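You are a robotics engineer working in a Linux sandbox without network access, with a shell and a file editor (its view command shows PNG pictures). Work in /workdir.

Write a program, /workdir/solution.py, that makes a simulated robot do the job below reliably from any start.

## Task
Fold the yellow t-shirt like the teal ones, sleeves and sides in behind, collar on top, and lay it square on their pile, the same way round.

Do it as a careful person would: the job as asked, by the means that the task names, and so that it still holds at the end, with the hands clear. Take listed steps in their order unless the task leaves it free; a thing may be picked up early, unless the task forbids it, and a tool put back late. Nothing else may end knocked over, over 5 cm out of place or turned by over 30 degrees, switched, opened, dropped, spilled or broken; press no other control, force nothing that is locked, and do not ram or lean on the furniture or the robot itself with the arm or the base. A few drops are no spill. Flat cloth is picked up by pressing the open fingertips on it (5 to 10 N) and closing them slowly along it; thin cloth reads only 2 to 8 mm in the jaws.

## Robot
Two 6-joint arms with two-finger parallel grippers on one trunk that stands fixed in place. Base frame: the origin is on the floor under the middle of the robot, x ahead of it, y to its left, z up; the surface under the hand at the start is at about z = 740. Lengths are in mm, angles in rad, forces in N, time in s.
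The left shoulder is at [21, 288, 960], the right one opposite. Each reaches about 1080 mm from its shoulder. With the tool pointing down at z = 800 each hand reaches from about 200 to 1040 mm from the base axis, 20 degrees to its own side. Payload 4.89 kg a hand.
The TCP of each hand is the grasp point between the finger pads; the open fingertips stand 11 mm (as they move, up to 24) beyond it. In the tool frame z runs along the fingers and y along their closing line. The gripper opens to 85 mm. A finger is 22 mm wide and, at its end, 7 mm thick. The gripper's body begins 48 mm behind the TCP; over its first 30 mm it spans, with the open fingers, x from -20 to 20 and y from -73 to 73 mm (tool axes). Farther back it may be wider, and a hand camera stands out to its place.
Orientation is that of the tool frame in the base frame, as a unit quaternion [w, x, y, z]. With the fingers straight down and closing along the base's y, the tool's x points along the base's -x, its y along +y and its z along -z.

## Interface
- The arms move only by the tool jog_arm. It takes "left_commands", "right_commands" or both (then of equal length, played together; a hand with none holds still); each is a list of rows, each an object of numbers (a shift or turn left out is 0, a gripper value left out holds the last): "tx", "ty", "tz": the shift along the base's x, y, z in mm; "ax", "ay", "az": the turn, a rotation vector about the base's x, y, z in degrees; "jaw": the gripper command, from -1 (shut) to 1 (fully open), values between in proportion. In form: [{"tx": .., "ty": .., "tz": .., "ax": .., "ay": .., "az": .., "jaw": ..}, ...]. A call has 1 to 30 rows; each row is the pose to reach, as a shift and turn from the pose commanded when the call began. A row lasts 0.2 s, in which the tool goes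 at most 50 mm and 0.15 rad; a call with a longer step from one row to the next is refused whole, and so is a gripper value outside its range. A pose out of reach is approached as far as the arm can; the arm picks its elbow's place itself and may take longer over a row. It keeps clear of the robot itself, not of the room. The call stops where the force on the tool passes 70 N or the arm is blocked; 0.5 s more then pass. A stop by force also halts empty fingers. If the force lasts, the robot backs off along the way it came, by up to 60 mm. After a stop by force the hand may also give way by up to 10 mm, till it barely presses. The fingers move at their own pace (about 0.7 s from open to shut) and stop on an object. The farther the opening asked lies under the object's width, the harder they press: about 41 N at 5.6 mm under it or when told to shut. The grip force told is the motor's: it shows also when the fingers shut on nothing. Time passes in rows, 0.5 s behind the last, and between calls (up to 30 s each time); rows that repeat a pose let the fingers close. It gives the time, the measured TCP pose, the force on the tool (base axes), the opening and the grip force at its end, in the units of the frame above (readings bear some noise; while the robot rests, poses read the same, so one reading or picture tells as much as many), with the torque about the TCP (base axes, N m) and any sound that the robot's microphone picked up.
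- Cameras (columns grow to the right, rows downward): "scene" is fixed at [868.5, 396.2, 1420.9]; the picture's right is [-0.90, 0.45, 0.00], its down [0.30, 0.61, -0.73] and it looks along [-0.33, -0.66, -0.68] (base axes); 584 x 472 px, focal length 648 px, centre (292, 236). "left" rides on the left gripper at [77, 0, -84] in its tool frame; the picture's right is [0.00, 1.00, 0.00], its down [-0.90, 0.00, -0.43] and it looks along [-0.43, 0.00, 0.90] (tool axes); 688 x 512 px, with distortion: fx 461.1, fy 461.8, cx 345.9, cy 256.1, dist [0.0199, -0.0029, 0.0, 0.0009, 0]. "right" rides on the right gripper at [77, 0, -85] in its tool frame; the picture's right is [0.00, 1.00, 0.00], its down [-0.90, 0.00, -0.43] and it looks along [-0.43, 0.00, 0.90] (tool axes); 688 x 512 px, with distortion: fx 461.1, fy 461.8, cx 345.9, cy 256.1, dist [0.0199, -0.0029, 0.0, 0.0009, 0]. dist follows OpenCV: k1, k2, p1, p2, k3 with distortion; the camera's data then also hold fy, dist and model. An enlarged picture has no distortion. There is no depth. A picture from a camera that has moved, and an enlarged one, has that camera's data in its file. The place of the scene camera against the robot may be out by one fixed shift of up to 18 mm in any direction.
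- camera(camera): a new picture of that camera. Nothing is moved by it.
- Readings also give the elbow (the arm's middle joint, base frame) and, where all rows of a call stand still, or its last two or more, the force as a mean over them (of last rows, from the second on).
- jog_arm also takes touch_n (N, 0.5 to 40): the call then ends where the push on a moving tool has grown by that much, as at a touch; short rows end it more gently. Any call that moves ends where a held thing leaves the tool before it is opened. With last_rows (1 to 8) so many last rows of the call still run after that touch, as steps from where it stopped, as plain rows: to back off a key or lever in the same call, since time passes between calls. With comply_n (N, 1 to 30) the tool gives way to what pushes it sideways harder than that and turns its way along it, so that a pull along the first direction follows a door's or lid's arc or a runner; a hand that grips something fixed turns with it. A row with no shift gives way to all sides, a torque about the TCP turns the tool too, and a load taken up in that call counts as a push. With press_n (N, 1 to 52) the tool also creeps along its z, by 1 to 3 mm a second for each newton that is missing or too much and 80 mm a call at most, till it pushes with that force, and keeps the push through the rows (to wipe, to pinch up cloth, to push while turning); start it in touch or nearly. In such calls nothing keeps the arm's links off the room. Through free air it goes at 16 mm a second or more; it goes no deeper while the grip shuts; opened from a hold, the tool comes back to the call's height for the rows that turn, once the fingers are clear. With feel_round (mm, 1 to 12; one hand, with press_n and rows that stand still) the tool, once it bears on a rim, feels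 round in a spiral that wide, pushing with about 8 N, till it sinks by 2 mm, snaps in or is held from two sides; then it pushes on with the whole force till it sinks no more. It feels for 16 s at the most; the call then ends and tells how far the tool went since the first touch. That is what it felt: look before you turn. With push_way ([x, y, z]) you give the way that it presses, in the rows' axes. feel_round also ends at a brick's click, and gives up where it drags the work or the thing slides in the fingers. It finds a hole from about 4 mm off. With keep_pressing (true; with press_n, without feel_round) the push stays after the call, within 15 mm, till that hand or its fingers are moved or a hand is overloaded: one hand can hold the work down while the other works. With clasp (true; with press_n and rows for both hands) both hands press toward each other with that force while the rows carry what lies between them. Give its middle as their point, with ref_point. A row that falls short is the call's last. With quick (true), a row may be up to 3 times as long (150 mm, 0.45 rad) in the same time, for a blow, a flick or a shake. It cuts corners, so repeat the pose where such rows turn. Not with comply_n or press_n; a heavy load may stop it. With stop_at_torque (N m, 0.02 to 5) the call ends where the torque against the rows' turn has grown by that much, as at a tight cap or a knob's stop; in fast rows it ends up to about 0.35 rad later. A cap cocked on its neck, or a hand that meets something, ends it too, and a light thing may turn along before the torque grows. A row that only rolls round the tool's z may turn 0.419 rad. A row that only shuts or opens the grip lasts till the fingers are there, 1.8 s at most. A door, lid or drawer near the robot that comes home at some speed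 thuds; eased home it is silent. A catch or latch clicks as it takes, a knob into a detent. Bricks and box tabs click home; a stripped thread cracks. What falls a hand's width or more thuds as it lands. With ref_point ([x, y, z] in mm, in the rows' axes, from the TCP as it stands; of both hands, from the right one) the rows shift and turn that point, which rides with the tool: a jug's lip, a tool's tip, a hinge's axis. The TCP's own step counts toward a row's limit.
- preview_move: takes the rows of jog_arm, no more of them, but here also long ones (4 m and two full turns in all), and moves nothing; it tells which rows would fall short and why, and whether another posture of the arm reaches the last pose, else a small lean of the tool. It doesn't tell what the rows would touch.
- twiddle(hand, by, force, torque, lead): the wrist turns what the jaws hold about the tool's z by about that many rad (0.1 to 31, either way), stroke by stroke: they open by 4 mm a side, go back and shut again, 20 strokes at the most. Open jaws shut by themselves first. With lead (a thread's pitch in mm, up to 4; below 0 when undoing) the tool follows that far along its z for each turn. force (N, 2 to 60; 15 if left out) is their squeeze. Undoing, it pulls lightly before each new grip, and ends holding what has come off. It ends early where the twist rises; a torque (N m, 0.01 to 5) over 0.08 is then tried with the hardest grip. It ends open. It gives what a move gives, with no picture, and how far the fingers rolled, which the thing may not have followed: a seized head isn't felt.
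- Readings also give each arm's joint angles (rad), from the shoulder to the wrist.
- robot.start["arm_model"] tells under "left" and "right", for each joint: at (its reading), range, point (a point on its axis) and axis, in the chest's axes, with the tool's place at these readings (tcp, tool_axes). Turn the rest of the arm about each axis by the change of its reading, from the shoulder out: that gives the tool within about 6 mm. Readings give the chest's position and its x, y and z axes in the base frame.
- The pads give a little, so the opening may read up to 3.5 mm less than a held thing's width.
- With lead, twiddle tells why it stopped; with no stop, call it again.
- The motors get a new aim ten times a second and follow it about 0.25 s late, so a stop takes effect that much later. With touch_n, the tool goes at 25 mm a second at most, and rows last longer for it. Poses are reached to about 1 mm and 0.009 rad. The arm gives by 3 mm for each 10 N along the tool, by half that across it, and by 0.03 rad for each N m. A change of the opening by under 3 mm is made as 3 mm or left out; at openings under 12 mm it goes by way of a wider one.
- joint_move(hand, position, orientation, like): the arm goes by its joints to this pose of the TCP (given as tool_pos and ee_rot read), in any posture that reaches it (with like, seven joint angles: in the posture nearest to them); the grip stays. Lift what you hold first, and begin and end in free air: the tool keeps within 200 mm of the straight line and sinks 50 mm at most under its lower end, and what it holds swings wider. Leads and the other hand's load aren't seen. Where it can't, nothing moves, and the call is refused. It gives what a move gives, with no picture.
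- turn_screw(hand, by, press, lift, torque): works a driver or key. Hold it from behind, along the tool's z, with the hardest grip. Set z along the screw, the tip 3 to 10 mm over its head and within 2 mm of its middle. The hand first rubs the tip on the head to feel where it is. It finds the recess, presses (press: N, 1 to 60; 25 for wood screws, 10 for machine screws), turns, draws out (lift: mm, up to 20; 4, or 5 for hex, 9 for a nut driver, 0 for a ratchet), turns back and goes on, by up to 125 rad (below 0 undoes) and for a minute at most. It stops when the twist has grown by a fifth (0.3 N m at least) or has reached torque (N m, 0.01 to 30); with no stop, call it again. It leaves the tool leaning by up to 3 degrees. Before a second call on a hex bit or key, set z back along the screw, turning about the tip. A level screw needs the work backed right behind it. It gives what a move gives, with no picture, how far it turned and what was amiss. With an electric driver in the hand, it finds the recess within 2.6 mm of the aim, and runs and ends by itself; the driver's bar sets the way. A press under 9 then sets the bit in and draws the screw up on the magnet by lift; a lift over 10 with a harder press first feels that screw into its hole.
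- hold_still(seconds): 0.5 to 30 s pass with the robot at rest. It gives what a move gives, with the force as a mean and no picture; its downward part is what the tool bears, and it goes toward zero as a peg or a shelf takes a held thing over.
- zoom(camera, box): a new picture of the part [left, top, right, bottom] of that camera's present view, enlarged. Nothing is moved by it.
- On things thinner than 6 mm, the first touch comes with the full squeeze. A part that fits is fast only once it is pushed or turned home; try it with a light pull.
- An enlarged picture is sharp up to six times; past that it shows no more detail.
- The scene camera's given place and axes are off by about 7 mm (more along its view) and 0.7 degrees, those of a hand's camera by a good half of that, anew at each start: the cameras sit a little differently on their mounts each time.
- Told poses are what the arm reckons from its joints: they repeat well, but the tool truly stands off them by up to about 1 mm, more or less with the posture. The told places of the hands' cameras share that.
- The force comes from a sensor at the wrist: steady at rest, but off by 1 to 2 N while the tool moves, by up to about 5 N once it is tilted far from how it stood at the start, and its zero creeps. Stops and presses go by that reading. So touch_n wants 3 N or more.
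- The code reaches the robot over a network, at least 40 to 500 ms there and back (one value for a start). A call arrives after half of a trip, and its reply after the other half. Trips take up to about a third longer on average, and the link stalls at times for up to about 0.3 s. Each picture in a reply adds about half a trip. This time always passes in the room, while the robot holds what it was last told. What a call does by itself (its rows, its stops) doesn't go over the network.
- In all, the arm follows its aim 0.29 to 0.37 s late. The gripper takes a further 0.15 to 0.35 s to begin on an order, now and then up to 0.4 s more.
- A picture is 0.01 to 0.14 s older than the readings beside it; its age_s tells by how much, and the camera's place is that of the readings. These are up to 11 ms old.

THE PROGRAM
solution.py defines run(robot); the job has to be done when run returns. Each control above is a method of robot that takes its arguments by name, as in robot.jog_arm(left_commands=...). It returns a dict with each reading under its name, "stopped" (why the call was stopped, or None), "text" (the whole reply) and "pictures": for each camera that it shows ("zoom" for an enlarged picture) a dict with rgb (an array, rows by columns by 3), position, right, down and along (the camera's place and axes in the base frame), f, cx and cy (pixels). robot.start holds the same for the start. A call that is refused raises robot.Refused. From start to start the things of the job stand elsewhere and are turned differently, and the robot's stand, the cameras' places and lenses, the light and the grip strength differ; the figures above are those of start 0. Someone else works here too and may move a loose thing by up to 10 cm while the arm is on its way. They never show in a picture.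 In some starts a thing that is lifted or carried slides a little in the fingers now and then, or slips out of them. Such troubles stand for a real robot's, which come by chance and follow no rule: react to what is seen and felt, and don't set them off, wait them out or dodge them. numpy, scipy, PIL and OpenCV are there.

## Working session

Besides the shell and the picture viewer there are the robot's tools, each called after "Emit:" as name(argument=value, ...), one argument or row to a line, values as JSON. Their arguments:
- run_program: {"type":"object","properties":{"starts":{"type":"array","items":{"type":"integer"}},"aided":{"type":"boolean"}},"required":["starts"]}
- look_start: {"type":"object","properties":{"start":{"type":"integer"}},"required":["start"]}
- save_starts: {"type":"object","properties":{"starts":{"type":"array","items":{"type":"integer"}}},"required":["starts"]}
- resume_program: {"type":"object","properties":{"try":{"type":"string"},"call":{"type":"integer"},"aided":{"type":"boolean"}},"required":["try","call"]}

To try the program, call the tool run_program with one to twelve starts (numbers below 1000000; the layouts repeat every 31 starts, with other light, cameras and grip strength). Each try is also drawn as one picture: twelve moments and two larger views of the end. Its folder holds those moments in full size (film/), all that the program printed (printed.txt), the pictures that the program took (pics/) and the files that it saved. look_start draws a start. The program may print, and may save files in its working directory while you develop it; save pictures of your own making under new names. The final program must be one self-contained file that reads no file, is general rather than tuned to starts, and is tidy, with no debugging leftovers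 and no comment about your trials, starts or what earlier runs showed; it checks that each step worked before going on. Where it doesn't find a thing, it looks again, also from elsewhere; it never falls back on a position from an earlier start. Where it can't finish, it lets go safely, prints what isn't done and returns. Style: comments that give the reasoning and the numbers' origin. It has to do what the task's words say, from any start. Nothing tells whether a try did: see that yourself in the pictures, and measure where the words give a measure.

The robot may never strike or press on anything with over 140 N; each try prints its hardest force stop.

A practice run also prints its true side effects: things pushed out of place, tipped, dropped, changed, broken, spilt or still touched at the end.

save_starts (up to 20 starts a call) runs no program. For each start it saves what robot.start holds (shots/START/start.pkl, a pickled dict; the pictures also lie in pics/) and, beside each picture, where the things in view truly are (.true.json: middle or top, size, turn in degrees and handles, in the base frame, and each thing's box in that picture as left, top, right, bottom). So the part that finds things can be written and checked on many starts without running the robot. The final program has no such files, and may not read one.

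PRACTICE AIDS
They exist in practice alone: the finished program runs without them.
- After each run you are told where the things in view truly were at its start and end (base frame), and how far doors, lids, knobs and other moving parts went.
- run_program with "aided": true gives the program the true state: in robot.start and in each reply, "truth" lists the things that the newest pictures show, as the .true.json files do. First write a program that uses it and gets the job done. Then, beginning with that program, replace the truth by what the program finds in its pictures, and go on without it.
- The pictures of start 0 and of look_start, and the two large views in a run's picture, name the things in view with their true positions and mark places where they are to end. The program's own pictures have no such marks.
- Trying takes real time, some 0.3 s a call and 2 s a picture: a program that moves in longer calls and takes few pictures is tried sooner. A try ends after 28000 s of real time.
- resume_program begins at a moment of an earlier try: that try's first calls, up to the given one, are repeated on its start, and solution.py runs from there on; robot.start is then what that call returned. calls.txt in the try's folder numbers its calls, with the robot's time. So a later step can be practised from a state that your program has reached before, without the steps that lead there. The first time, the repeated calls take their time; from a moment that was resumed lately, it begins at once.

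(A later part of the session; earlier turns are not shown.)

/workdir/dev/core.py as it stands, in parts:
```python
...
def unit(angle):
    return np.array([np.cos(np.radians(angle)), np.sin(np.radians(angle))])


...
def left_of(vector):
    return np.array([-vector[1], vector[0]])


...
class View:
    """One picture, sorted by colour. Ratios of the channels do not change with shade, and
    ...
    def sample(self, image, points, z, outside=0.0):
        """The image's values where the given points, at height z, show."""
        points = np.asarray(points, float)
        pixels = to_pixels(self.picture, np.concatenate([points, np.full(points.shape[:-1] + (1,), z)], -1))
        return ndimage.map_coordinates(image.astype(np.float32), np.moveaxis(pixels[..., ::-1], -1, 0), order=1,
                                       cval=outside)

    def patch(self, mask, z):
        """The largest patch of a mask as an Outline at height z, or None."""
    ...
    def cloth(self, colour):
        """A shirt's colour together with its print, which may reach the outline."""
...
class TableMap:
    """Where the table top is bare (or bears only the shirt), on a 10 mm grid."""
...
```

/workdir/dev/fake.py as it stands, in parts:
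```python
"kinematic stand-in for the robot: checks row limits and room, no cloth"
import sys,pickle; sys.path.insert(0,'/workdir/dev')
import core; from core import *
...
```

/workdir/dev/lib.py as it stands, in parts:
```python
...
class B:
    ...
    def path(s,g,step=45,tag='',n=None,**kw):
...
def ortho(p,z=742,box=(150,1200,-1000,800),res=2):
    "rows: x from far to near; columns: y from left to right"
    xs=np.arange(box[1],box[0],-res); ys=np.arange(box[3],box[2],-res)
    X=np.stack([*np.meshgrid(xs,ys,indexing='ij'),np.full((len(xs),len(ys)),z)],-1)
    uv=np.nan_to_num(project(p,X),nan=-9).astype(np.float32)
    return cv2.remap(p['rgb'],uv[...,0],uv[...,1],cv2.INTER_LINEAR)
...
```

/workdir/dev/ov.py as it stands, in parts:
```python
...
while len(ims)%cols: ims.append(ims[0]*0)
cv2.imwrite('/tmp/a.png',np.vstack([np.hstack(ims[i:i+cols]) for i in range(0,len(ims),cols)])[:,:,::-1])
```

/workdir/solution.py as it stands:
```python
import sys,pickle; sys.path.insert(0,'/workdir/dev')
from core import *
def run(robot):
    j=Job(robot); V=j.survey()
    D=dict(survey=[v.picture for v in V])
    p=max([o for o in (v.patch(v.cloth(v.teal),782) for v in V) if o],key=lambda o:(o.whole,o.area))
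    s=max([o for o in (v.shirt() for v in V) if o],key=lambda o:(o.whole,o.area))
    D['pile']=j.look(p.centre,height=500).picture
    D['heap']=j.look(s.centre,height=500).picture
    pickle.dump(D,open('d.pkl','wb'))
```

Emit:
run_program(
  starts=[22,23,24,25,26,27,28,29,30],
  aided=true,
)

```text
start 22: the program ran to its end; ended at 18 s after 16 calls; force stops 0; side effects: none; picture: runs/011_start22/film.png
truly, at the start (base frame, mm): yellow t-shirt middle [841.0, -112.0, 772.0], its own corners (two of the hem, then the upper outer ends) [[918.0, -132.0, 741.0], [847.0, -117.0, 741.0], [825.0, -3.0, 741.0], [870.0, -202.0, 741.0]], the middle of its top edge [768.0, -65.0, 745.0], 20% lying open; folded teal t-shirt middle [558.0, 110.0, 771.0], turned -81.0 degrees; folded teal t-shirt middle [566.0, 118.0, 750.0], turned -82.0 degrees
truly, at the end (base frame, mm): yellow t-shirt middle [841.0, -112.0, 772.0], its own corners (two of the hem, then the upper outer ends) [[918.0, -132.0, 741.0], [847.0, -117.0, 741.0], [825.0, -3.0, 741.0], [870.0, -202.0, 741.0]], the middle of its top edge [768.0, -65.0, 745.0], 20% lying open

start 23: the program ran to its end; ended at 21 s after 16 calls; force stops 0; side effects: none; picture: runs/011_start23/film.png
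truly, at the start (base frame, mm): yellow t-shirt middle [619.0, -80.0, 772.0], its own corners (two of the hem, then the upper outer ends) [[692.0, -49.0, 741.0], [627.0, -81.0, 741.0], [540.0, -3.0, 741.0], [697.0, -134.0, 741.0]], the middle of its top edge [533.0, -86.0, 745.0], 20% lying open; folded teal t-shirt middle [412.0, 134.0, 771.0], turned -97.0 degrees; folded teal t-shirt middle [418.0, 129.0, 750.0], turned -98.0 degrees
truly, at the end (base frame, mm): yellow t-shirt middle [619.0, -80.0, 772.0], its own corners (two of the hem, then the upper outer ends) [[692.0, -49.0, 741.0], [627.0, -81.0, 741.0], [540.0, -3.0, 741.0], [697.0, -134.0, 741.0]], the middle of its top edge [533.0, -86.0, 745.0], 20% lying open

start 24: the program ran to its end; ended at 17 s after 16 calls; force stops 0; side effects: none; picture: runs/011_start24/film.png
truly, at the start (base frame, mm): yellow t-shirt middle [810.0, 124.0, 772.0], its own corners (two of the hem, then the upper outer ends) [[883.0, 155.0, 741.0], [818.0, 123.0, 741.0], [731.0, 201.0, 741.0], [888.0, 70.0, 741.0]], the middle of its top edge [724.0, 118.0, 745.0], 20% lying open; folded teal t-shirt middle [459.0, 345.0, 771.0], turned -77.0 degrees; folded teal t-shirt middle [467.0, 354.0, 750.0], turned -78.0 degrees
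truly, at the end (base frame, mm): yellow t-shirt middle [810.0, 124.0, 772.0], its own corners (two of the hem, then the upper outer ends) [[883.0, 155.0, 741.0], [818.0, 123.0, 741.0], [731.0, 201.0, 741.0], [888.0, 70.0, 741.0]], the middle of its top edge [724.0, 118.0, 745.0], 20% lying open

start 25: the program ran to its end; ended at 24 s after 16 calls; force stops 0; side effects: none; picture: runs/011_start25/film.png
truly, at the start (base frame, mm): yellow t-shirt middle [777.0, 29.0, 772.0], its own corners (two of the hem, then the upper outer ends) [[852.0, 55.0, 741.0], [784.0, 28.0, 741.0], [702.0, 110.0, 741.0], [851.0, -30.0, 741.0]], the middle of its top edge [690.0, 28.0, 745.0], 21% lying open; folded teal t-shirt middle [484.0, 227.0, 771.0], turned -93.0 degrees; folded teal t-shirt middle [491.0, 226.0, 750.0], turned -94.0 degrees
truly, at the end (base frame, mm): yellow t-shirt middle [777.0, 29.0, 772.0], its own corners (two of the hem, then the upper outer ends) [[852.0, 55.0, 741.0], [784.0, 28.0, 741.0], [702.0, 110.0, 741.0], [851.0, -30.0, 741.0]], the middle of its top edge [690.0, 28.0, 745.0], 21% lying open

start 26: the program ran to its end; ended at 18 s after 16 calls; force stops 0; side effects: none; picture: runs/011_start26/film.png
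truly, at the start (base frame, mm): yellow t-shirt middle [811.0, 177.0, 772.0], its own corners (two of the hem, then the upper outer ends) [[866.0, 234.0, 741.0], [818.0, 179.0, 741.0], [708.0, 215.0, 741.0], [904.0, 158.0, 741.0]], the middle of its top edge [734.0, 136.0, 745.0], 20% lying open; folded teal t-shirt middle [537.0, 125.0, 771.0], turned -57.0 degrees; folded teal t-shirt middle [544.0, 125.0, 750.0], turned -59.0 degrees
truly, at the end (base frame, mm): yellow t-shirt middle [811.0, 177.0, 772.0], its own corners (two of the hem, then the upper outer ends) [[866.0, 234.0, 741.0], [818.0, 179.0, 741.0], [708.0, 215.0, 741.0], [904.0, 158.0, 741.0]], the middle of its top edge [734.0, 136.0, 745.0], 20% lying open; folded teal t-shirt middle [537.0, 125.0, 771.0], turned -57.0 degrees

start 27: the program ran to its end; ended at 17 s after 16 calls; force stops 0; side effects: none; picture: runs/011_start27/film.png
truly, at the start (base frame, mm): yellow t-shirt middle [713.0, 157.0, 772.0], its own corners (two of the hem, then the upper outer ends) [[792.0, 151.0, 741.0], [719.0, 153.0, 741.0], [676.0, 261.0, 741.0], [757.0, 74.0, 741.0]], the middle of its top edge [633.0, 190.0, 745.0], 21% lying open; folded teal t-shirt middle [373.0, 345.0, 771.0], turned -84.0 degrees; folded teal t-shirt middle [382.0, 351.0, 750.0], turned -85.0 degrees
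truly, at the end (base frame, mm): yellow t-shirt middle [713.0, 157.0, 772.0], its own corners (two of the hem, then the upper outer ends) [[792.0, 151.0, 741.0], [719.0, 153.0, 741.0], [676.0, 261.0, 741.0], [757.0, 74.0, 741.0]], the middle of its top edge [633.0, 190.0, 745.0], 21% lying open

start 28: the program ran to its end; ended at 21 s after 16 calls; force stops 0; side effects: none; picture: runs/011_start28/film.png
truly, at the start (base frame, mm): yellow t-shirt middle [714.0, -161.0, 772.0], its own corners (two of the hem, then the upper outer ends) [[792.0, -146.0, 741.0], [721.0, -163.0, 741.0], [652.0, -69.0, 741.0], [779.0, -230.0, 741.0]], the middle of its top edge [628.0, -149.0, 745.0], 20% lying open; folded teal t-shirt middle [477.0, 38.0, 771.0], turned -101.0 degrees; folded teal t-shirt middle [483.0, 32.0, 750.0], turned -102.0 degrees
truly, at the end (base frame, mm): yellow t-shirt middle [714.0, -161.0, 772.0], its own corners (two of the hem, then the upper outer ends) [[792.0, -146.0, 741.0], [721.0, -163.0, 741.0], [652.0, -69.0, 741.0], [779.0, -230.0, 741.0]], the middle of its top edge [628.0, -149.0, 745.0], 20% lying open

start 29: the program ran to its end; ended at 24 s after 16 calls; force stops 0; side effects: none; picture: runs/011_start29/film.png
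truly, at the start (base frame, mm): yellow t-shirt middle [731.0, -2.0, 772.0], its own corners (two of the hem, then the upper outer ends) [[805.0, 27.0, 741.0], [739.0, -3.0, 741.0], [653.0, 76.0, 741.0], [807.0, -58.0, 741.0]], the middle of its top edge [644.0, -7.0, 745.0], 20% lying open; folded teal t-shirt middle [360.0, 211.0, 771.0], turned -81.0 degrees; folded teal t-shirt middle [368.0, 219.0, 750.0], turned -82.0 degrees
truly, at the end (base frame, mm): yellow t-shirt middle [731.0, -2.0, 772.0], its own corners (two of the hem, then the upper outer ends) [[805.0, 27.0, 741.0], [739.0, -3.0, 741.0], [653.0, 76.0, 741.0], [807.0, -58.0, 741.0]], the middle of its top edge [644.0, -7.0, 745.0], 20% lying open

start 30: the program ran to its end; ended at 18 s after 16 calls; force stops 0; side effects: none; picture: runs/011_start30/film.png
truly, at the start (base frame, mm): yellow t-shirt middle [747.0, -3.0, 772.0], its own corners (two of the hem, then the upper outer ends) [[825.0, 12.0, 741.0], [754.0, -5.0, 741.0], [686.0, 89.0, 741.0], [811.0, -72.0, 741.0]], the middle of its top edge [661.0, 9.0, 745.0], 21% lying open; folded teal t-shirt middle [412.0, 297.0, 771.0], turned -88.0 degrees; folded teal t-shirt middle [422.0, 300.0, 750.0], turned -89.0 degrees
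truly, at the end (base frame, mm): yellow t-shirt middle [747.0, -3.0, 772.0], its own corners (two of the hem, then the upper outer ends) [[825.0, 12.0, 741.0], [754.0, -5.0, 741.0], [686.0, 89.0, 741.0], [811.0, -72.0, 741.0]], the middle of its top edge [661.0, 9.0, 745.0], 21% lying open; folded teal t-shirt middle [412.0, 297.0, 771.0], turned -88.0 degrees; folded teal t-shirt middle [422.0, 300.0, 750.0], turned -89.0 degrees
```

```bash
cd /workdir; ls runs | tail -40; ls runs/009_start0; cat dev/lib.py | head -80; cat shots/0/pics/*right*.true.json | head -c 2500
```

```text
006_start93
007_start124
007_start155
007_start186
007_start31
007_start62
007_start93
008_start0
008_start31
009_start0
009_start1
009_start10
009_start11
009_start2
009_start3
009_start4
009_start5
009_start6
009_start7
009_start8
009_start9
010_start12
010_start13
010_start14
010_start15
010_start16
010_start17
010_start18
010_start19
010_start20
010_start21
011_start22
011_start23
011_start24
011_start25
011_start26
011_start27
011_start28
011_start29
011_start30
calls.txt
d.pkl
film
film.png
pics
printed.txt
solution.py
import numpy as np, time, pickle, os, json, cv2
from scipy.spatial.transform import Rotation as Rot
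H=('left','right')
def quat2R(q): return Rot.from_quat([q[1],q[2],q[3],q[0]])
DOWN=Rot.from_quat([0,1,0,0])
def ori(yaw,pitch=0,roll=0):
    "pitch>0: fingers point back toward the camera side"
    return Rot.from_euler('z',yaw,degrees=True)*Rot.from_euler('y',pitch,degrees=True)*Rot.from_euler('x',roll,degrees=True)*DOWN
def jaw(w): return float(np.clip(w/42.5-1,-1,1))
def row(d,rv,j=None):
    r=dict(zip(['tx','ty','tz','ax','ay','az'],map(float,np.r_[d,np.degrees(rv)])))
    if j is not None: r['jaw']=jaw(j)
    return r
class B:
    def __init__(s,robot):
        s.r=robot; s.last=robot.start; s.t0=time.time()
        if 'left_tool_pos' not in s.last: s.last=robot.hold_still(seconds=0.5)
    def pose(s,h): return np.array(s.last[h+'_tool_pos']),quat2R(s.last[h+'_ee_rot'])
    def jog(s,tag='',**kw):
        t=time.time(); s.last=L=s.r.jog_arm(**kw)
        print(f"{tag} t={L['clock']} real {time.time()-t:.0f}",*[f"{h[0]} {np.round(L[h+'_tool_pos']).astype(int)} F{L[h+'_ft_force']} w{L[h+'_width']}" for h in H if h+'_commands' in kw],L['stopped'] or '',*[f'{k}:{v}' for k,v in L.items() if 'reach' in k or 'sound' in k],flush=True)
        return L
    def path(s,g,step=45,tag='',n=None,**kw):
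        "g: hand -> list of (pos, rot or None, width or None); equal length"
        P={h:[(*s.pose(h),None)] for h in g}
        for h in g:
            for w in g[h]:
                w=tuple(w)+(None,)*(3-len(w))
                P[h].append((P[h][-1][0] if w[0] is None else np.array(w[0],float),P[h][-1][1] if w[1] is None else w[1],w[2]))
        rows={h:[] for h in g}; K=len(next(iter(P.values())))
        for k in range(1,K):
            m=n or 1
            st=step[k-1] if isinstance(step,(list,tuple)) else step
            for h in g:
                a,b=P[h][k-1],P[h][k]
                m=max(m,int(np.ceil(np.linalg.norm(b[0]-a[0])/st)),int(np.ceil((b[1]*a[1].inv()).magnitude()/(0.42 if kw.get('quick') else 0.14))))
            for h in g:
                a,b=P[h][k-1],P[h][k]; rv=(b[1]*a[1].inv()).as_rotvec()
                for i in range(1,m+1):
                    rows[h].append((a[0]+(b[0]-a[0])*i/m,Rot.from_rotvec(rv*i/m)*a[1],b[2]))
        N=len(next(iter(rows.values())))
        for i in range(0,N,30):
            c={}
            for h in g:
                p0,R0=s.pose(h) if i==0 else rows[h][i-1][:2]
                c[h+'_commands']=[row(p-p0,(R*R0.inv()).as_rotvec(),w) for p,R,w in rows[h][i:i+30]]
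            L=s.jog(tag,**c,**kw)
            if L['stopped']: break
        return L
    def move(s,step=45,tag='',left=None,right=None,**kw):
        return s.path({h:[v] for h,v in zip(H,(left,right)) if v is not None},step,tag,**kw)
    def cam(s,c):
        r=s.r.camera(camera=c); s.truth=r.get('truth'); return r['pictures'][c]
    def tr(s):
        for t in (s.last.get('truth') or []):
            if 'yellow' in t['name']: print('   truth',t['own_corners'],'neck',t['neck'],'open',t['lies_open'])
    def pinch(s,hands,w0,f=7,n=10):
        c={h+'_commands':[row(np.zeros(3),np.zeros(3),w) for w in [w0]*3+list(np.linspace(w0,0,n+1)[1:])+[0,0]] for h in hands}
        return s.jog('pinch',press_n=f,**c)
def project(p,X):
    d=np.asarray(X,float)-np.array(p['position']); z=d@np.array(p['along']); z=np.where(z>1,z,np.nan)
    x=d@np.array(p['right'])/z; y=d@np.array(p['down'])/z
    if 'dist' in p:
        k1,k2,p1,p2,k3=p['dist']; r=x*x+y*y; r=np.where(r<2,r,np.nan); g=1+r*(k1+r*(k2+r*k3))
        x,y=x*g+2*p1*x*y+p2*(r+2*x*x),y*g+p1*(r+2*y*y)+2*p2*x*y
    return np.stack([p['cx']+p['f']*x,p['cy']+p.get('fy',p['f'])*y],-1)
def loadpic(f):
    p=json.load(open(f[:-4]+'.json')); p['rgb']=cv2.imread(f)[:,:,::-1].copy(); return p
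def ortho(p,z=742,box=(150,1200,-1000,800),res=2):
    "rows: x from far to near; columns: y from left to right"
    xs=np.arange(box[1],box[0],-res); ys=np.arange(box[3],box[2],-res)
    X=np.stack([*np.meshgrid(xs,ys,indexing='ij'),np.full((len(xs),len(ys)),z)],-1)
    uv=np.nan_to_num(project(p,X),nan=-9).astype(np.float32)
    return cv2.remap(p['rgb'],uv[...,0],uv[...,1],cv2.INTER_LINEAR)
def grid(im,box,res,st=100):
    im=im.copy()
    for x in range(int(np.ceil(box[0]/st))*st,int(box[1]),st):
        r=int((box[1]-x)/res); cv2.line(im,(0,r),(12,r),(255,255,255),1); cv2.putText(im,str(x),(14,r+4),0,0.4,(255,255,255),1)
        for y in range(int(np.ceil(box[2]/st))*st,int(box[3]),st):
            c=int((box[3]-y)/res); cv2.circle(im,(c,r),1,(255,255,255),-1)
{"time_s": 0.0, "things": [{"name": "yellow t-shirt", "centre": [828.0, -100.0, 772.0], "corners": [[736.0, -42.0, 742.0], [884.0, -208.0, 743.0], [921.0, -164.0, 744.0], [797.0, 24.0, 748.0]], "top_z": 851.0, "own_corners": [[907.0, -106.0, 741.0], [834.0, -104.0, 741.0], [792.0, 5.0, 741.0], [871.0, -184.0, 741.0]], "lies_open": 0.21, "neck": [748.0, -66.0, 745.0], "box": [379, 327, 625, 514]}, {"name": "folded teal t-shirt", "centre": [634.0, 206.0, 771.0], "size": [189.0, 229.0, 21.0], "yaw": -97.0, "tilt": 0, "foot_top_z": [761.0, 782.0]}, {"name": "folded teal t-shirt", "centre": [640.0, 200.0, 750.0], "size": [189.0, 229.0, 21.0], "yaw": -99.0, "tilt": 0, "foot_top_z": [738.0, 762.0]}]}
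```

```bash
cd /workdir; cat > dev/data.py <<'E'
import sys,glob,pickle,json; sys.path.insert(0,'/workdir/dev')
def D(n): return pickle.load(open(glob.glob(f'/workdir/runs/0[01][901]_start{n}/d.pkl')[0],'rb'))
# upper teal shirt: x,y,yaw
PILE={0:(634,206,-97),1:(458,144,-74),2:(383,160,-89),3:(532,175,-88),4:(393,241,-99),5:(399,3,-87),6:(396,519,-76),7:(477,267,-81),8:(429,145,-123),9:(482,176,-63),10:(368,184,-66),11:(483,187,-111),12:(410,-3,-63),13:(570,145,-95),14:(507,213,-67),15:(515,460,-80),16:(331,213,-89),17:(423,209,-89),18:(506,480,-103),19:(493,-57,-104),20:(398,193,-82),21:(411,508,-69),22:(558,110,-81),23:(412,134,-97),24:(459,345,-77),25:(484,227,-93),26:(537,125,-57),27:(373,345,-84),28:(477,38,-101),29:(360,211,-81),30:(412,297,-88)}
E
cat > /tmp/t.py <<'E'
import sys; sys.path.insert(0,'/workdir/dev')
from core import *; from data import *; import time
ims=[]; maps={}
for n in range(31):
    d=D(n); t=time.time(); V=[View(p) for p in d['survey']]; T=TableMap(V); maps[n]=T.free
    im=np.zeros(T.free.shape+(3,),np.uint8); im[T.free]=(150,150,150)
    grid = np.stack(np.meshgrid(T.X, T.Y, indexing="ij"), -1)
    seen=np.any([v.sample(~v.hidden,grid,740)>0.5 for v in V],0); im[~seen]=(60,0,0)
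    for m,c in ((lambda v:v.yellow,(0,220,255)),(lambda v:v.teal,(160,160,0))):
        im[np.sum([v.sample(m(v),grid,760)>0.5 for v in V],0)>=2]=c
    im=cv2.resize(im[::-1,::-1],None,fx=1.5,fy=1.5,interpolation=0).copy(); cv2.putText(im,str(n),(3,14),0,0.5,(255,255,255)); ims.append(im)
print(time.time()-t)
pickle.dump(maps,open('/workdir/dev/maps.pkl','wb'))
ims+= [0*ims[0]]*4
cv2.imwrite('/tmp/a.png',np.vstack([np.hstack(ims[i:i+5]) for i in range(0,35,5)]))
E
python /tmp/t.py
```

```text
0.6401200294494629
```

View /tmp/a.png

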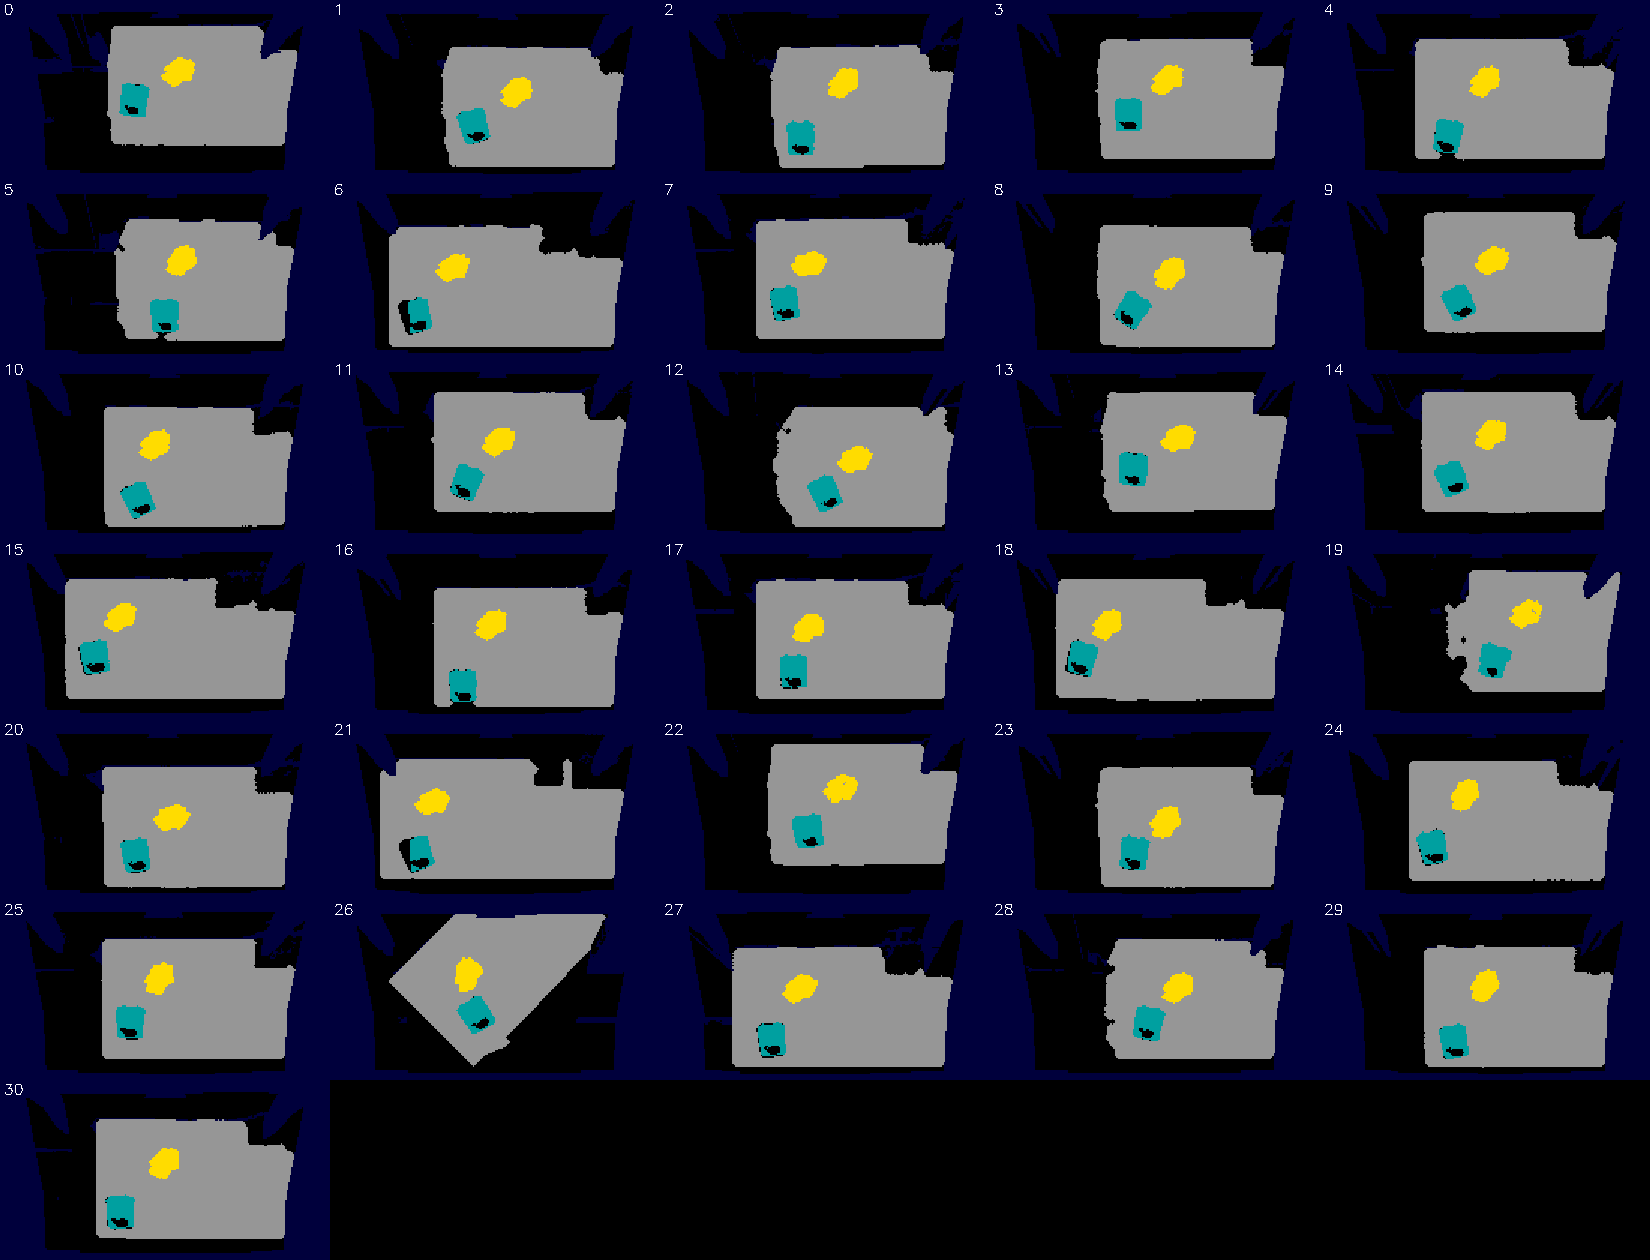

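```bash
cd /workdir; cat > /tmp/t.py <<'E'
import sys; sys.path.insert(0,'/workdir/dev')
from core import *; from data import *; import time
rows=[]
for n in (12,19,5,26):
    d=D(n); r=[]
    for p in [d['survey'][i] for i in (0,2,4,3)]:
        v=View(p); im=p['rgb'][:,:,::-1].copy()
        c,_=cv2.findContours(v.wood.astype(np.uint8),cv2.RETR_EXTERNAL,cv2.CHAIN_APPROX_NONE); cv2.drawContours(im,c,-1,(0,0,255),1)
        r.append(cv2.resize(im,None,fx=.6,fy=.6,interpolation=cv2.INTER_AREA))
    rows.append(np.hstack(r))
cv2.imwrite('/tmp/a.png',np.vstack(rows))
E
python /tmp/t.py
```

```text
(no output)
```

View /tmp/a.png

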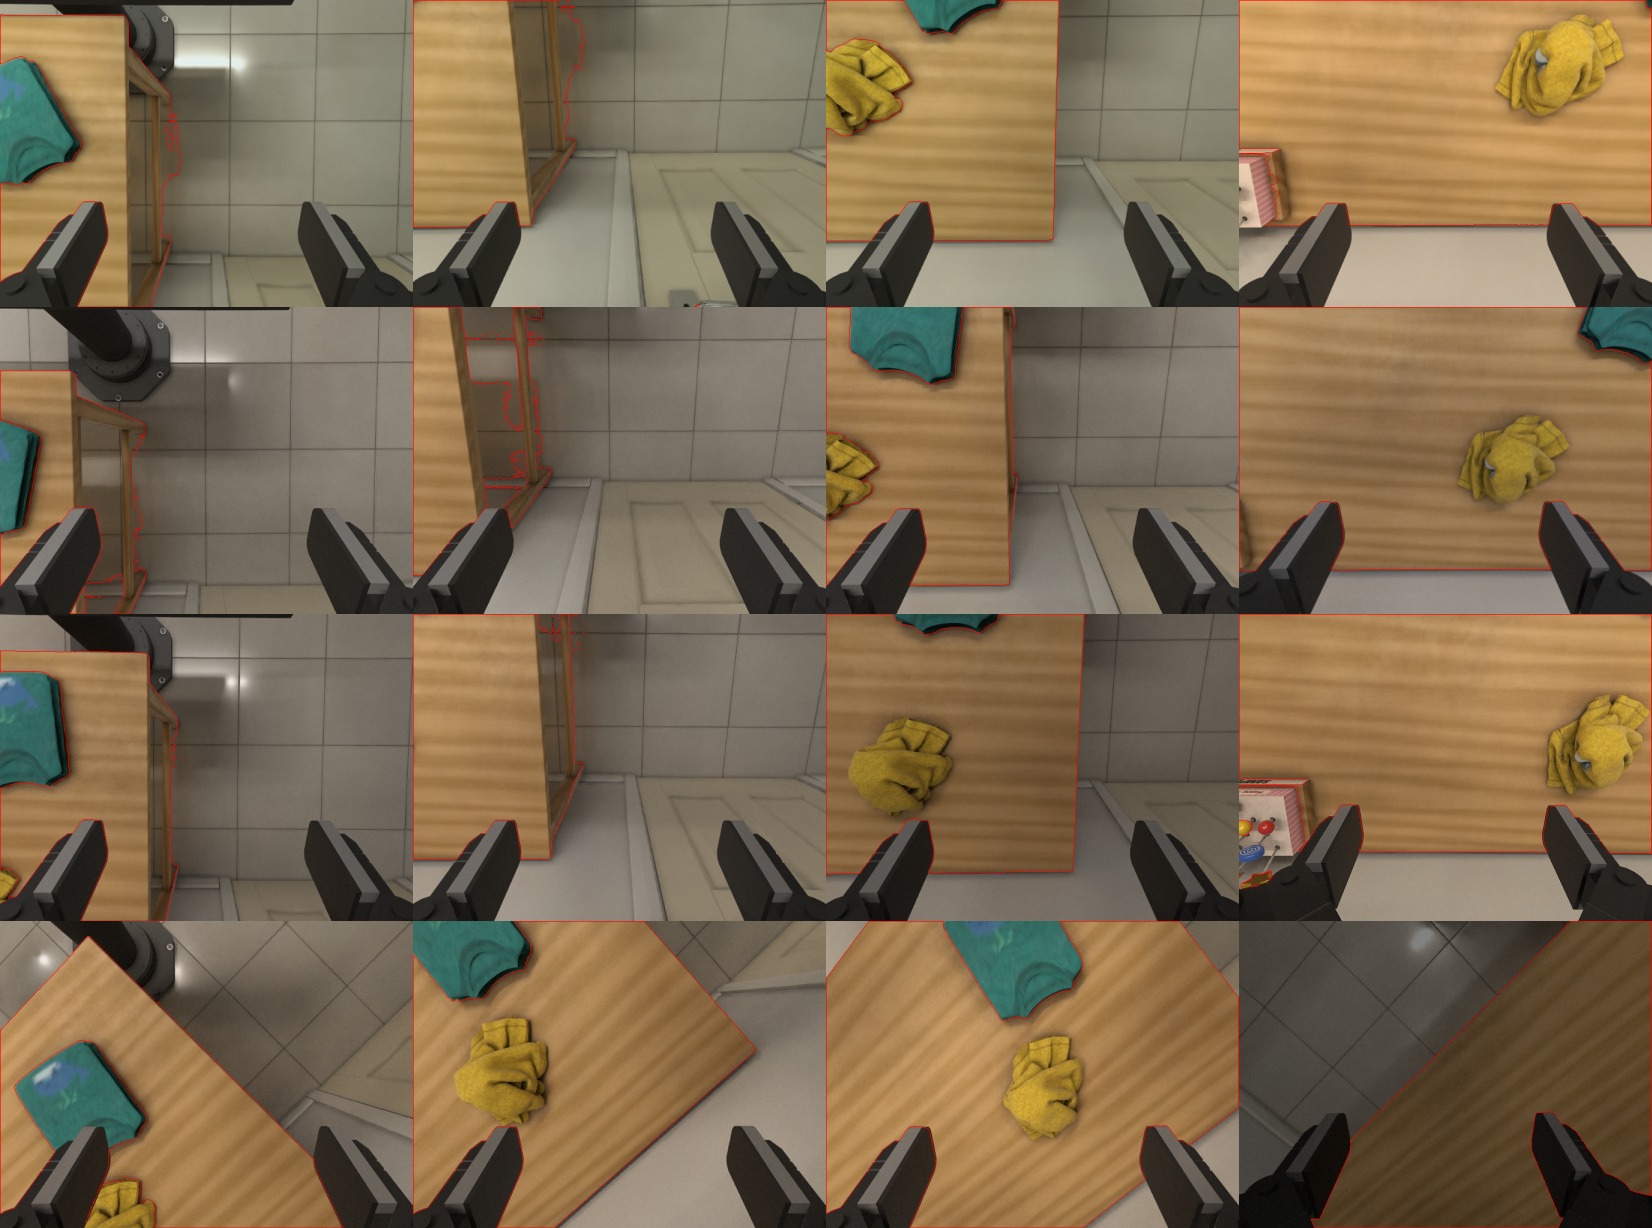

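```bash
cd /workdir; cat > /tmp/t.py <<'E'
import sys; sys.path.insert(0,'/workdir/dev')
from core import *; from data import *; import time
from lib import ortho
ims=[]
for n in range(31):
    d=D(n); v=View(d['pile']); o=v.patch(v.cloth(v.teal),782)
    (c,s,a)=cv2.minAreaRect(o.points.astype(np.float32)); 
    if s[0]<s[1]: s=s[::-1]; a+=90
    x,y,yaw=PILE[n]; u=unit(yaw+90); e=np.array(c)-[x,y]
    print(n,o.whole,np.round(s),'err along/across',np.round([e@u,e@left_of(u)]),'ang',round((a-yaw-90+90)%180-90,1),'cam',np.round(d['pile']['position']-[x,y,740]))
    if n%3==0:
        box=(x-170,x+170,y-170,y+170); im=ortho(d['pile'],782,box,1)[:,:,::-1].copy()
        P=lambda q:np.round(np.c_[box[3]-q[:,1],box[1]-q[:,0]]).astype(np.int32)
        cv2.polylines(im,[P(o.points)],True,(0,0,255))
        cv2.polylines(im,[P(np.array([[x,y]+114.5*i*u+94.5*j*left_of(u) for i,j in ((1,1),(1,-1),(-1,-1),(-1,1))]))],True,(255,255,255))
        ims.append(im)
ims.append(0*ims[0])
cv2.imwrite('/tmp/a.png',np.vstack([np.hstack(ims[i:i+4]) for i in range(0,12,4)]))
E
python /tmp/t.py
```

```text
0 True [212. 175.] err along/across [-6. -1.] ang -0.5 cam [  3. -11. 500.]
1 True [211. 174.] err along/across [-5. -4.] ang 1.1 cam [ 12. -17. 500.]
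2 True [214. 177.] err along/across [-6.  5.] ang 0.2 cam [  6.  -7. 500.]
3 True [210. 173.] err along/across [-3. -1.] ang 1.4 cam [  8. -10. 500.]
4 True [215. 178.] err along/across [-2.  3.] ang -0.5 cam [ 11.  -3. 500.]
5 True [214. 176.] err along/across [-5. -2.] ang 0.0 cam [  9. -14. 499.]
6 True [216. 178.] err along/across [ 2. -2.] ang 1.1 cam [ 17.  -0. 501.]
7 True [210. 173.] err along/across [-5. -2.] ang 0.8 cam [ 10.  -7. 499.]
8 True [213. 176.] err along/across [5. 3.] ang 1.0 cam [ 17.   1. 500.]
9 True [214. 176.] err along/across [-6. -0.] ang -0.1 cam [  9. -16. 500.]
10 True [212. 174.] err along/across [-7. -4.] ang 0.8 cam [ 16. -14. 500.]
11 True [213. 175.] err along/across [-0. -2.] ang 1.1 cam [ 13. -10. 500.]
12 True [214. 175.] err along/across [-3.  1.] ang 0.5 cam [ 10.  15. 500.]
13 True [211. 174.] err along/across [-4. -4.] ang 0.8 cam [  6. -12. 500.]
14 True [215. 177.] err along/across [4. 3.] ang 0.4 cam [ 14.  -2. 500.]
15 True [214. 176.] err along/across [2. 1.] ang 1.0 cam [ 16.   1. 501.]
16 True [210. 172.] err along/across [-5.  0.] ang 0.7 cam [ 12.  -7. 500.]
17 True [210. 174.] err along/across [-4. -3.] ang 0.4 cam [ 12.  -7. 500.]
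18 True [210. 173.] err along/across [2. 2.] ang 0.3 cam [ 15.   0. 500.]
19 True [213. 176.] err along/across [ 1. -1.] ang 0.6 cam [ 10.  11. 499.]
20 True [214. 176.] err along/across [-2. -1.] ang 1.9 cam [ 14.  -7. 500.]
21 True [214. 177.] err along/across [-2.  1.] ang 0.2 cam [ 15.   2. 500.]
22 True [215. 178.] err along/across [-5.  1.] ang -0.3 cam [  6. -13. 500.]
23 True [207. 171.] err along/across [-3.  0.] ang 0.6 cam [  9. -18. 498.]
24 True [211. 173.] err along/across [-9.  2.] ang 1.0 cam [  5.  -5. 500.]
25 True [215. 177.] err along/across [0. 3.] ang 0.9 cam [ 13.  -5. 500.]
26 True [216. 178.] err along/across [-2.  6.] ang -0.2 cam [  6.  -8. 500.]
27 True [210. 173.] err along/across [-2.  4.] ang 0.9 cam [ 13.  -6. 499.]
28 True [214. 176.] err along/across [-2.  2.] ang 0.0 cam [  7.  -6. 500.]
29 True [212. 174.] err along/across [-9. -4.] ang 0.8 cam [ 11. -16. 500.]
30 True [209. 172.] err along/across [ 4. -3.] ang 0.6 cam [ 20.  -4. 500.]
```

View /tmp/a.png

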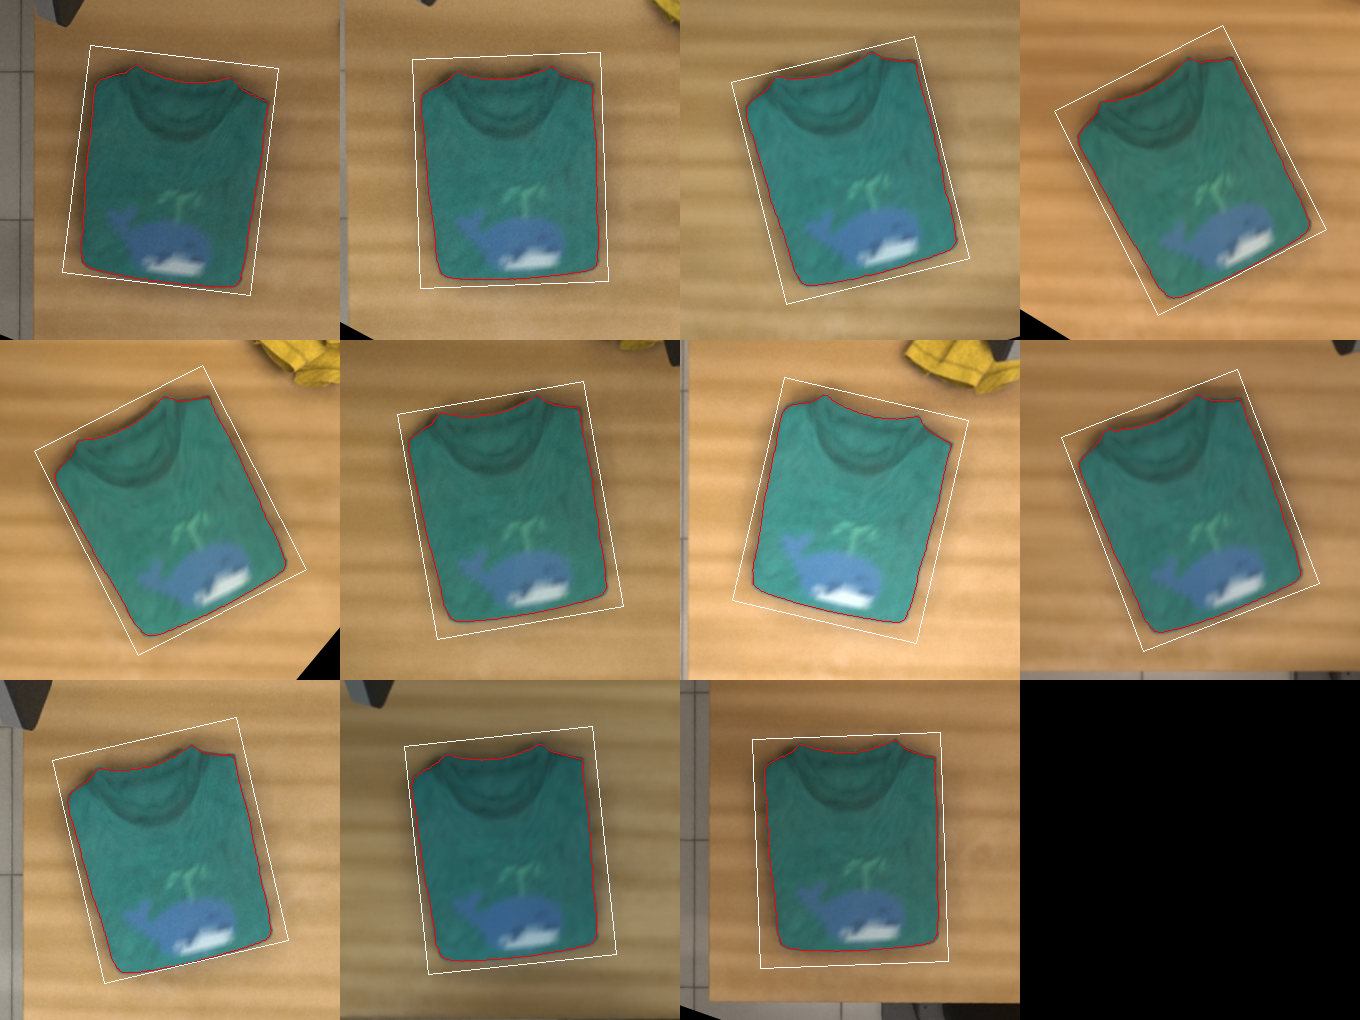

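```bash
cd /workdir; cat dev/ov.py; cat runs/007_start155/solution.py; cat runs/007_start155/printed.txt | cut -c1-200 | head -90; ls runs/007_start155/pics | grep png
```

```text
import sys,glob; sys.path.insert(0,'/workdir/dev')
from lib import *
# ov.py RUNPREFIX box res which(-1) cam cols
box=eval(sys.argv[2]); res=float(sys.argv[3]); ks=eval(sys.argv[4]); cam=sys.argv[5]; cols=int(sys.argv[6])
ims=[]
for r in sorted(glob.glob(f'/workdir/runs/{sys.argv[1]}*'),key=lambda s:(s.split('_start')[0],int(s.split('start')[-1].split('_')[0]))):
    fs=sorted(glob.glob(r+f'/pics/*{cam}.png'))
    for k in ks:
        try: f=fs[k]
        except IndexError: continue
        im=grid(ortho(loadpic(f),745,box,res),box,res); cv2.putText(im,r.split('start')[-1]+' '+os.path.basename(f)[:-4],(40,im.shape[0]-6),0,0.6,(255,0,0),2); ims.append(im)
while len(ims)%cols: ims.append(ims[0]*0)
cv2.imwrite('/tmp/a.png',np.vstack([np.hstack(ims[i:i+cols]) for i in range(0,len(ims),cols)])[:,:,::-1])
import sys; sys.path.insert(0,'/workdir/dev')
from lib import *
def lay(b,end,th,L,half,z0=0):
    "both hands, travelling along th, ending at end"
    u,v=unit(th),unit(th+90)
    if v[1]<0: v=-v
    yaw=np.degrees(np.arctan2(v[1],v[0]))-90
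    W=[P(end,770+L)-u*(L+40),P(end,740+L)-u*(L-10),P(end,785)-u*25,P(end,772)]
    return dict(left=[(w+half*v,) for w in W],right=[(w-half*v,) for w in W])
def arc(p,q,h,z1=778):
    return [(P(p+(q-p)*t,768+h*k+(z1-768)*t),) for t,k in ((0.15,0.6),(0.5,1),(0.85,0.6),(1,0))]
def frame(c):
    v=c[1]-c[0]; v[2]=0; v/=np.linalg.norm(v); o=(c[0]+c[1])/2; u=np.cross(v,UP)
    if u@(c[2]+c[3]-2*o)<0: u=-u
    return o,u,v
def mirror(p,o,v):
    d=(p-o)@v; return p-2*(d-np.sign(d)*97)*v
def run(robot):
    b=X(robot); V=startno()//31; print('variant',V)
    b.grab(left=([790,8],-45),right=([872,-198],10),n=1 if V in(2,4) else 2)
    th={1:0,2:0,3:25,4:145,5:0,6:0}[V]; end={1:[780,-275],2:[780,-275],3:[760,-240],4:[540,-190],5:[800,-270],6:[780,-275]}[V]
    g=lay(b,end,th,320,226)
    g['left'].insert(0,([760,0,900],)); g['right'].insert(0,([820,-240,900],))
    r=th if th<90 else th-180
    g['left'][1]+=(-25+r,); g['right'][1]+=(10+r,)
    b.go(step=45,tag='lay1',**g)
    if V in(3,4):
        b.drop(['right']); c=b.own()
        b.grab(right=(c[1],th if V==3 else th-180))
    else:
        b.drop(); c=b.own()
        yl,yr=(0,0) if V!=2 else (-90,90)
        b.grab(left=(c[1],yl),right=(c[0],yr),n=1 if V==2 else 2)
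        th2=180 if V!=5 else 210; end=[400,-275] if V!=5 else [430,-400]
        g=lay(b,end,th2,410,143)
        g['left'][0]+=(yl+th2-180,); g['right'][0]+=(yr+th2-180,)
        b.go(step=45,tag='lay2',**g); b.cam('scene')
        if V==2:
            c=b.own(); o,u,v=frame(c)
            for h,k in (('left',1),('right',0)):
                p=b.pose(h)[0]; b.go(step=25,tag='hemfold',**{h:arc(p,mirror(p,o,v),45)}); b.drop([h])
                b.go(**{h:[(P(p,900),)]})
        else: b.drop()
        c=b.look() if V!=5 else b.look(640,-320)
        if V in (1,2,6):
            if V!=2: o,u,v=frame(c)
            order={1:[3,1,0,2],2:[3,2],6:[]}[V]
            for k in order:
                h='right' if k in(0,3,2) else 'left'; p=c[k].copy(); q=mirror(c0[k],o,v) if k!=order[0] else mirror(p,o,v)
                if k==order[0]: c0=c.copy()
                b.grab(**{h:(p,0)})
                b.go(step=30,tag='fold%d'%k,**{h:arc(p,q,0.36*np.linalg.norm(p-q))}); b.drop([h]); c=b.look()
            if V==6:
                for k,h in ((1,'left'),(0,'right')):
                    p=c[k]+u*150+v*(5 if k else -5); q=mirror(p,o,v)
                    b.grab(**{h:(p,0)}); b.go(step=30,tag='fold%d'%k,**{h:arc(p,q,0.4*np.linalg.norm(p-q))}); b.drop([h]); b.look()
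            return
        b.grab(left=(c[2],10),right=(c[1],30))
    # side hold
    u=unit(100); w=unit(190); C=np.array([630,-270,0]); cuff=C+130*u+245*w; hem=C-195*u+145*w
    S=[(470,440),(420,410),(125,115),(30,25),(0,2)]
    g=dict(left=[(P(cuff-w*a,770+z),) for a,z in S],right=[(P(hem-w*max(a-100,0),770+max(z-100,2)),) for a,z in S])
    g['left'][0]+=(b.yaw['left']+(100-(25 if V==3 else 145 if V==4 else 30))*0.5,); g['right'][0]+=(10,)
    b.go(step=45,tag='lay3',**g); b.cam('scene'); b.tr()
    if V==5:
        c=b.own(); o,u,v=frame(c); p=b.pose('left')[0]; q=b.pose('right')[0]
        b.go(step=25,tag='fold',left=arc(p,mirror(p,o,v),125),right=arc(q,mirror(q,o,v),45))
    b.drop(); b.look(660,-270)
variant 5
to t=3.3 real 11 l [790   8 769] F[0.3, 0.1, 1.2] w30.4 r [ 872 -198  769] F[-0.4, 0.1, 0.2] w30.4 
pinch t=6.7 real 49 l [790   7 768] F[-0.9, -1.7, 6.4] w3.2 r [ 872 -198  766] F[0.0, -0.1, 7.3] w2.1 
lay1 t=13.5 real 93 l [800 -44 769] F[-0.7, -0.9, 1.1] w3.2 r [ 799 -496  769] F[-0.8, 1.0, 1.2] w2.1 
drop t=16.0 real 19 l [800 -43 859] F[0.3, 0.5, 0.4] w29.9 r [ 800 -496  858] F[0.0, 0.2, -0.1] w29.9 
   truth [[510.0, -390.0, 747.0], [550.0, -86.0, 742.0], [802.0, -49.0, 754.0], [788.0, -481.0, 741.0]] neck [721.0, -258.0, 746.0] open 0.68
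to t=18.9 real 7 l [550 -86 769] F[0.1, 0.0, 0.5] w29.9 r [ 510 -390  770] F[0.1, -0.3, 0.7] w29.9 
pinch t=30.5 real 79 l [550 -87 766] F[0.3, -1.6, 6.2] w2.3 r [ 510 -390  766] F[-1.4, 0.5, 9.0] w1.6 
lay2 t=37.2 real 42 l [ 358 -275  769] F[0.9, 0.7, 0.3] w2.3 r [ 501 -524  770] F[0.2, 0.2, 0.7] w1.6 
drop t=40.4 real 16 l [ 358 -275  858] F[-0.3, 0.3, -0.6] w30.4 r [ 501 -524  859] F[-0.4, 0.0, -0.5] w29.7 
look t=44.4 real 5 l [500 149 950] F[0.2, -0.1, -0.1] w30.4 r [ 640 -321 1249] F[0.5, 0.2, 0.7] w84.9 
   truth [[511.0, -532.0, 751.0], [360.0, -272.0, 749.0], [612.0, -86.0, 748.0], [846.0, -406.0, 753.0]] neck [792.0, -177.0, 743.0] open 0.94
to t=49.7 real 13 l [612 -86 770] F[0.3, -0.3, 1.3] w30.4 r [ 360 -271  769] F[-0.1, 0.1, 0.1] w29.9 
pinch t=57.9 real 78 l [613 -85 768] F[0.7, -0.6, 7.3] w7.1 r [ 360 -271  766] F[0.9, 0.9, 5.7] w2.3 
lay3 t=65.1 real 57 l [ 396 -180  793] F[2.2, -4.3, 0.5] w6.0 r [ 521 -486  769] F[-0.9, 4.0, 1.2] w2.3 
lay3 t=66.5 real 14 l [ 368 -186  772] F[3.9, -4.6, 2.5] w6.4 r [ 521 -486  769] F[-2.4, 4.7, 0.9] w2.3 
   truth [[789.0, -386.0, 745.0], [522.0, -485.0, 755.0], [396.0, -184.0, 749.0], [775.0, -143.0, 762.0]] neck [535.0, -84.0, 742.0] open 0.79
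   truth [[789.0, -386.0, 745.0], [522.0, -485.0, 755.0], [396.0, -184.0, 749.0], [775.0, -143.0, 762.0]] neck [535.0, -84.0, 742.0] open 0.79
fold t=71.7 real 96 l [ 528 -126  778] F[1.1, -5.2, 2.3] w6.0 r [ 610 -453  778] F[-2.0, 4.7, 0.0] w2.3 
drop t=74.5 real 55 l [ 527 -124  866] F[-0.4, -0.2, -0.6] w29.9 r [ 609 -455  868] F[-0.2, -0.2, -1.0] w30.4 
look t=77.4 real 5 l [500 150 950] F[-0.4, 0.4, 0.7] w29.9 r [ 660 -270 1250] F[0.9, 0.4, 0.1] w85.1 
   truth [[780.0, -388.0, 750.0], [641.0, -397.0, 749.0], [549.0, -125.0, 749.0], [776.0, -144.0, 760.0]] neck [538.0, -82.0, 742.0] open 0.53
000_left.png
000_right.png
000_scene.png
013_scene.png
017_right.png
025_scene.png
030_right.png
```

```bash
cd /workdir; python dev/ov.py 007 "(280,980,-650,50)" 1.8 "[1,2,3,4,5]" right 4; ls runs/007_*/pics/*right.png
```

```text
runs/007_start124/pics/000_right.png
runs/007_start124/pics/015_right.png
runs/007_start155/pics/000_right.png
runs/007_start155/pics/017_right.png
runs/007_start155/pics/030_right.png
runs/007_start186/pics/000_right.png
runs/007_start186/pics/016_right.png
runs/007_start186/pics/024_right.png
runs/007_start186/pics/032_right.png
runs/007_start31/pics/000_right.png
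runs/007_start31/pics/016_right.png
runs/007_start31/pics/024_right.png
runs/007_start31/pics/032_right.png
runs/007_start31/pics/040_right.png
runs/007_start31/pics/048_right.png
runs/007_start62/pics/000_right.png
runs/007_start62/pics/022_right.png
runs/007_start62/pics/031_right.png
runs/007_start62/pics/040_right.png
runs/007_start93/pics/000_right.png
runs/007_start93/pics/015_right.png
```

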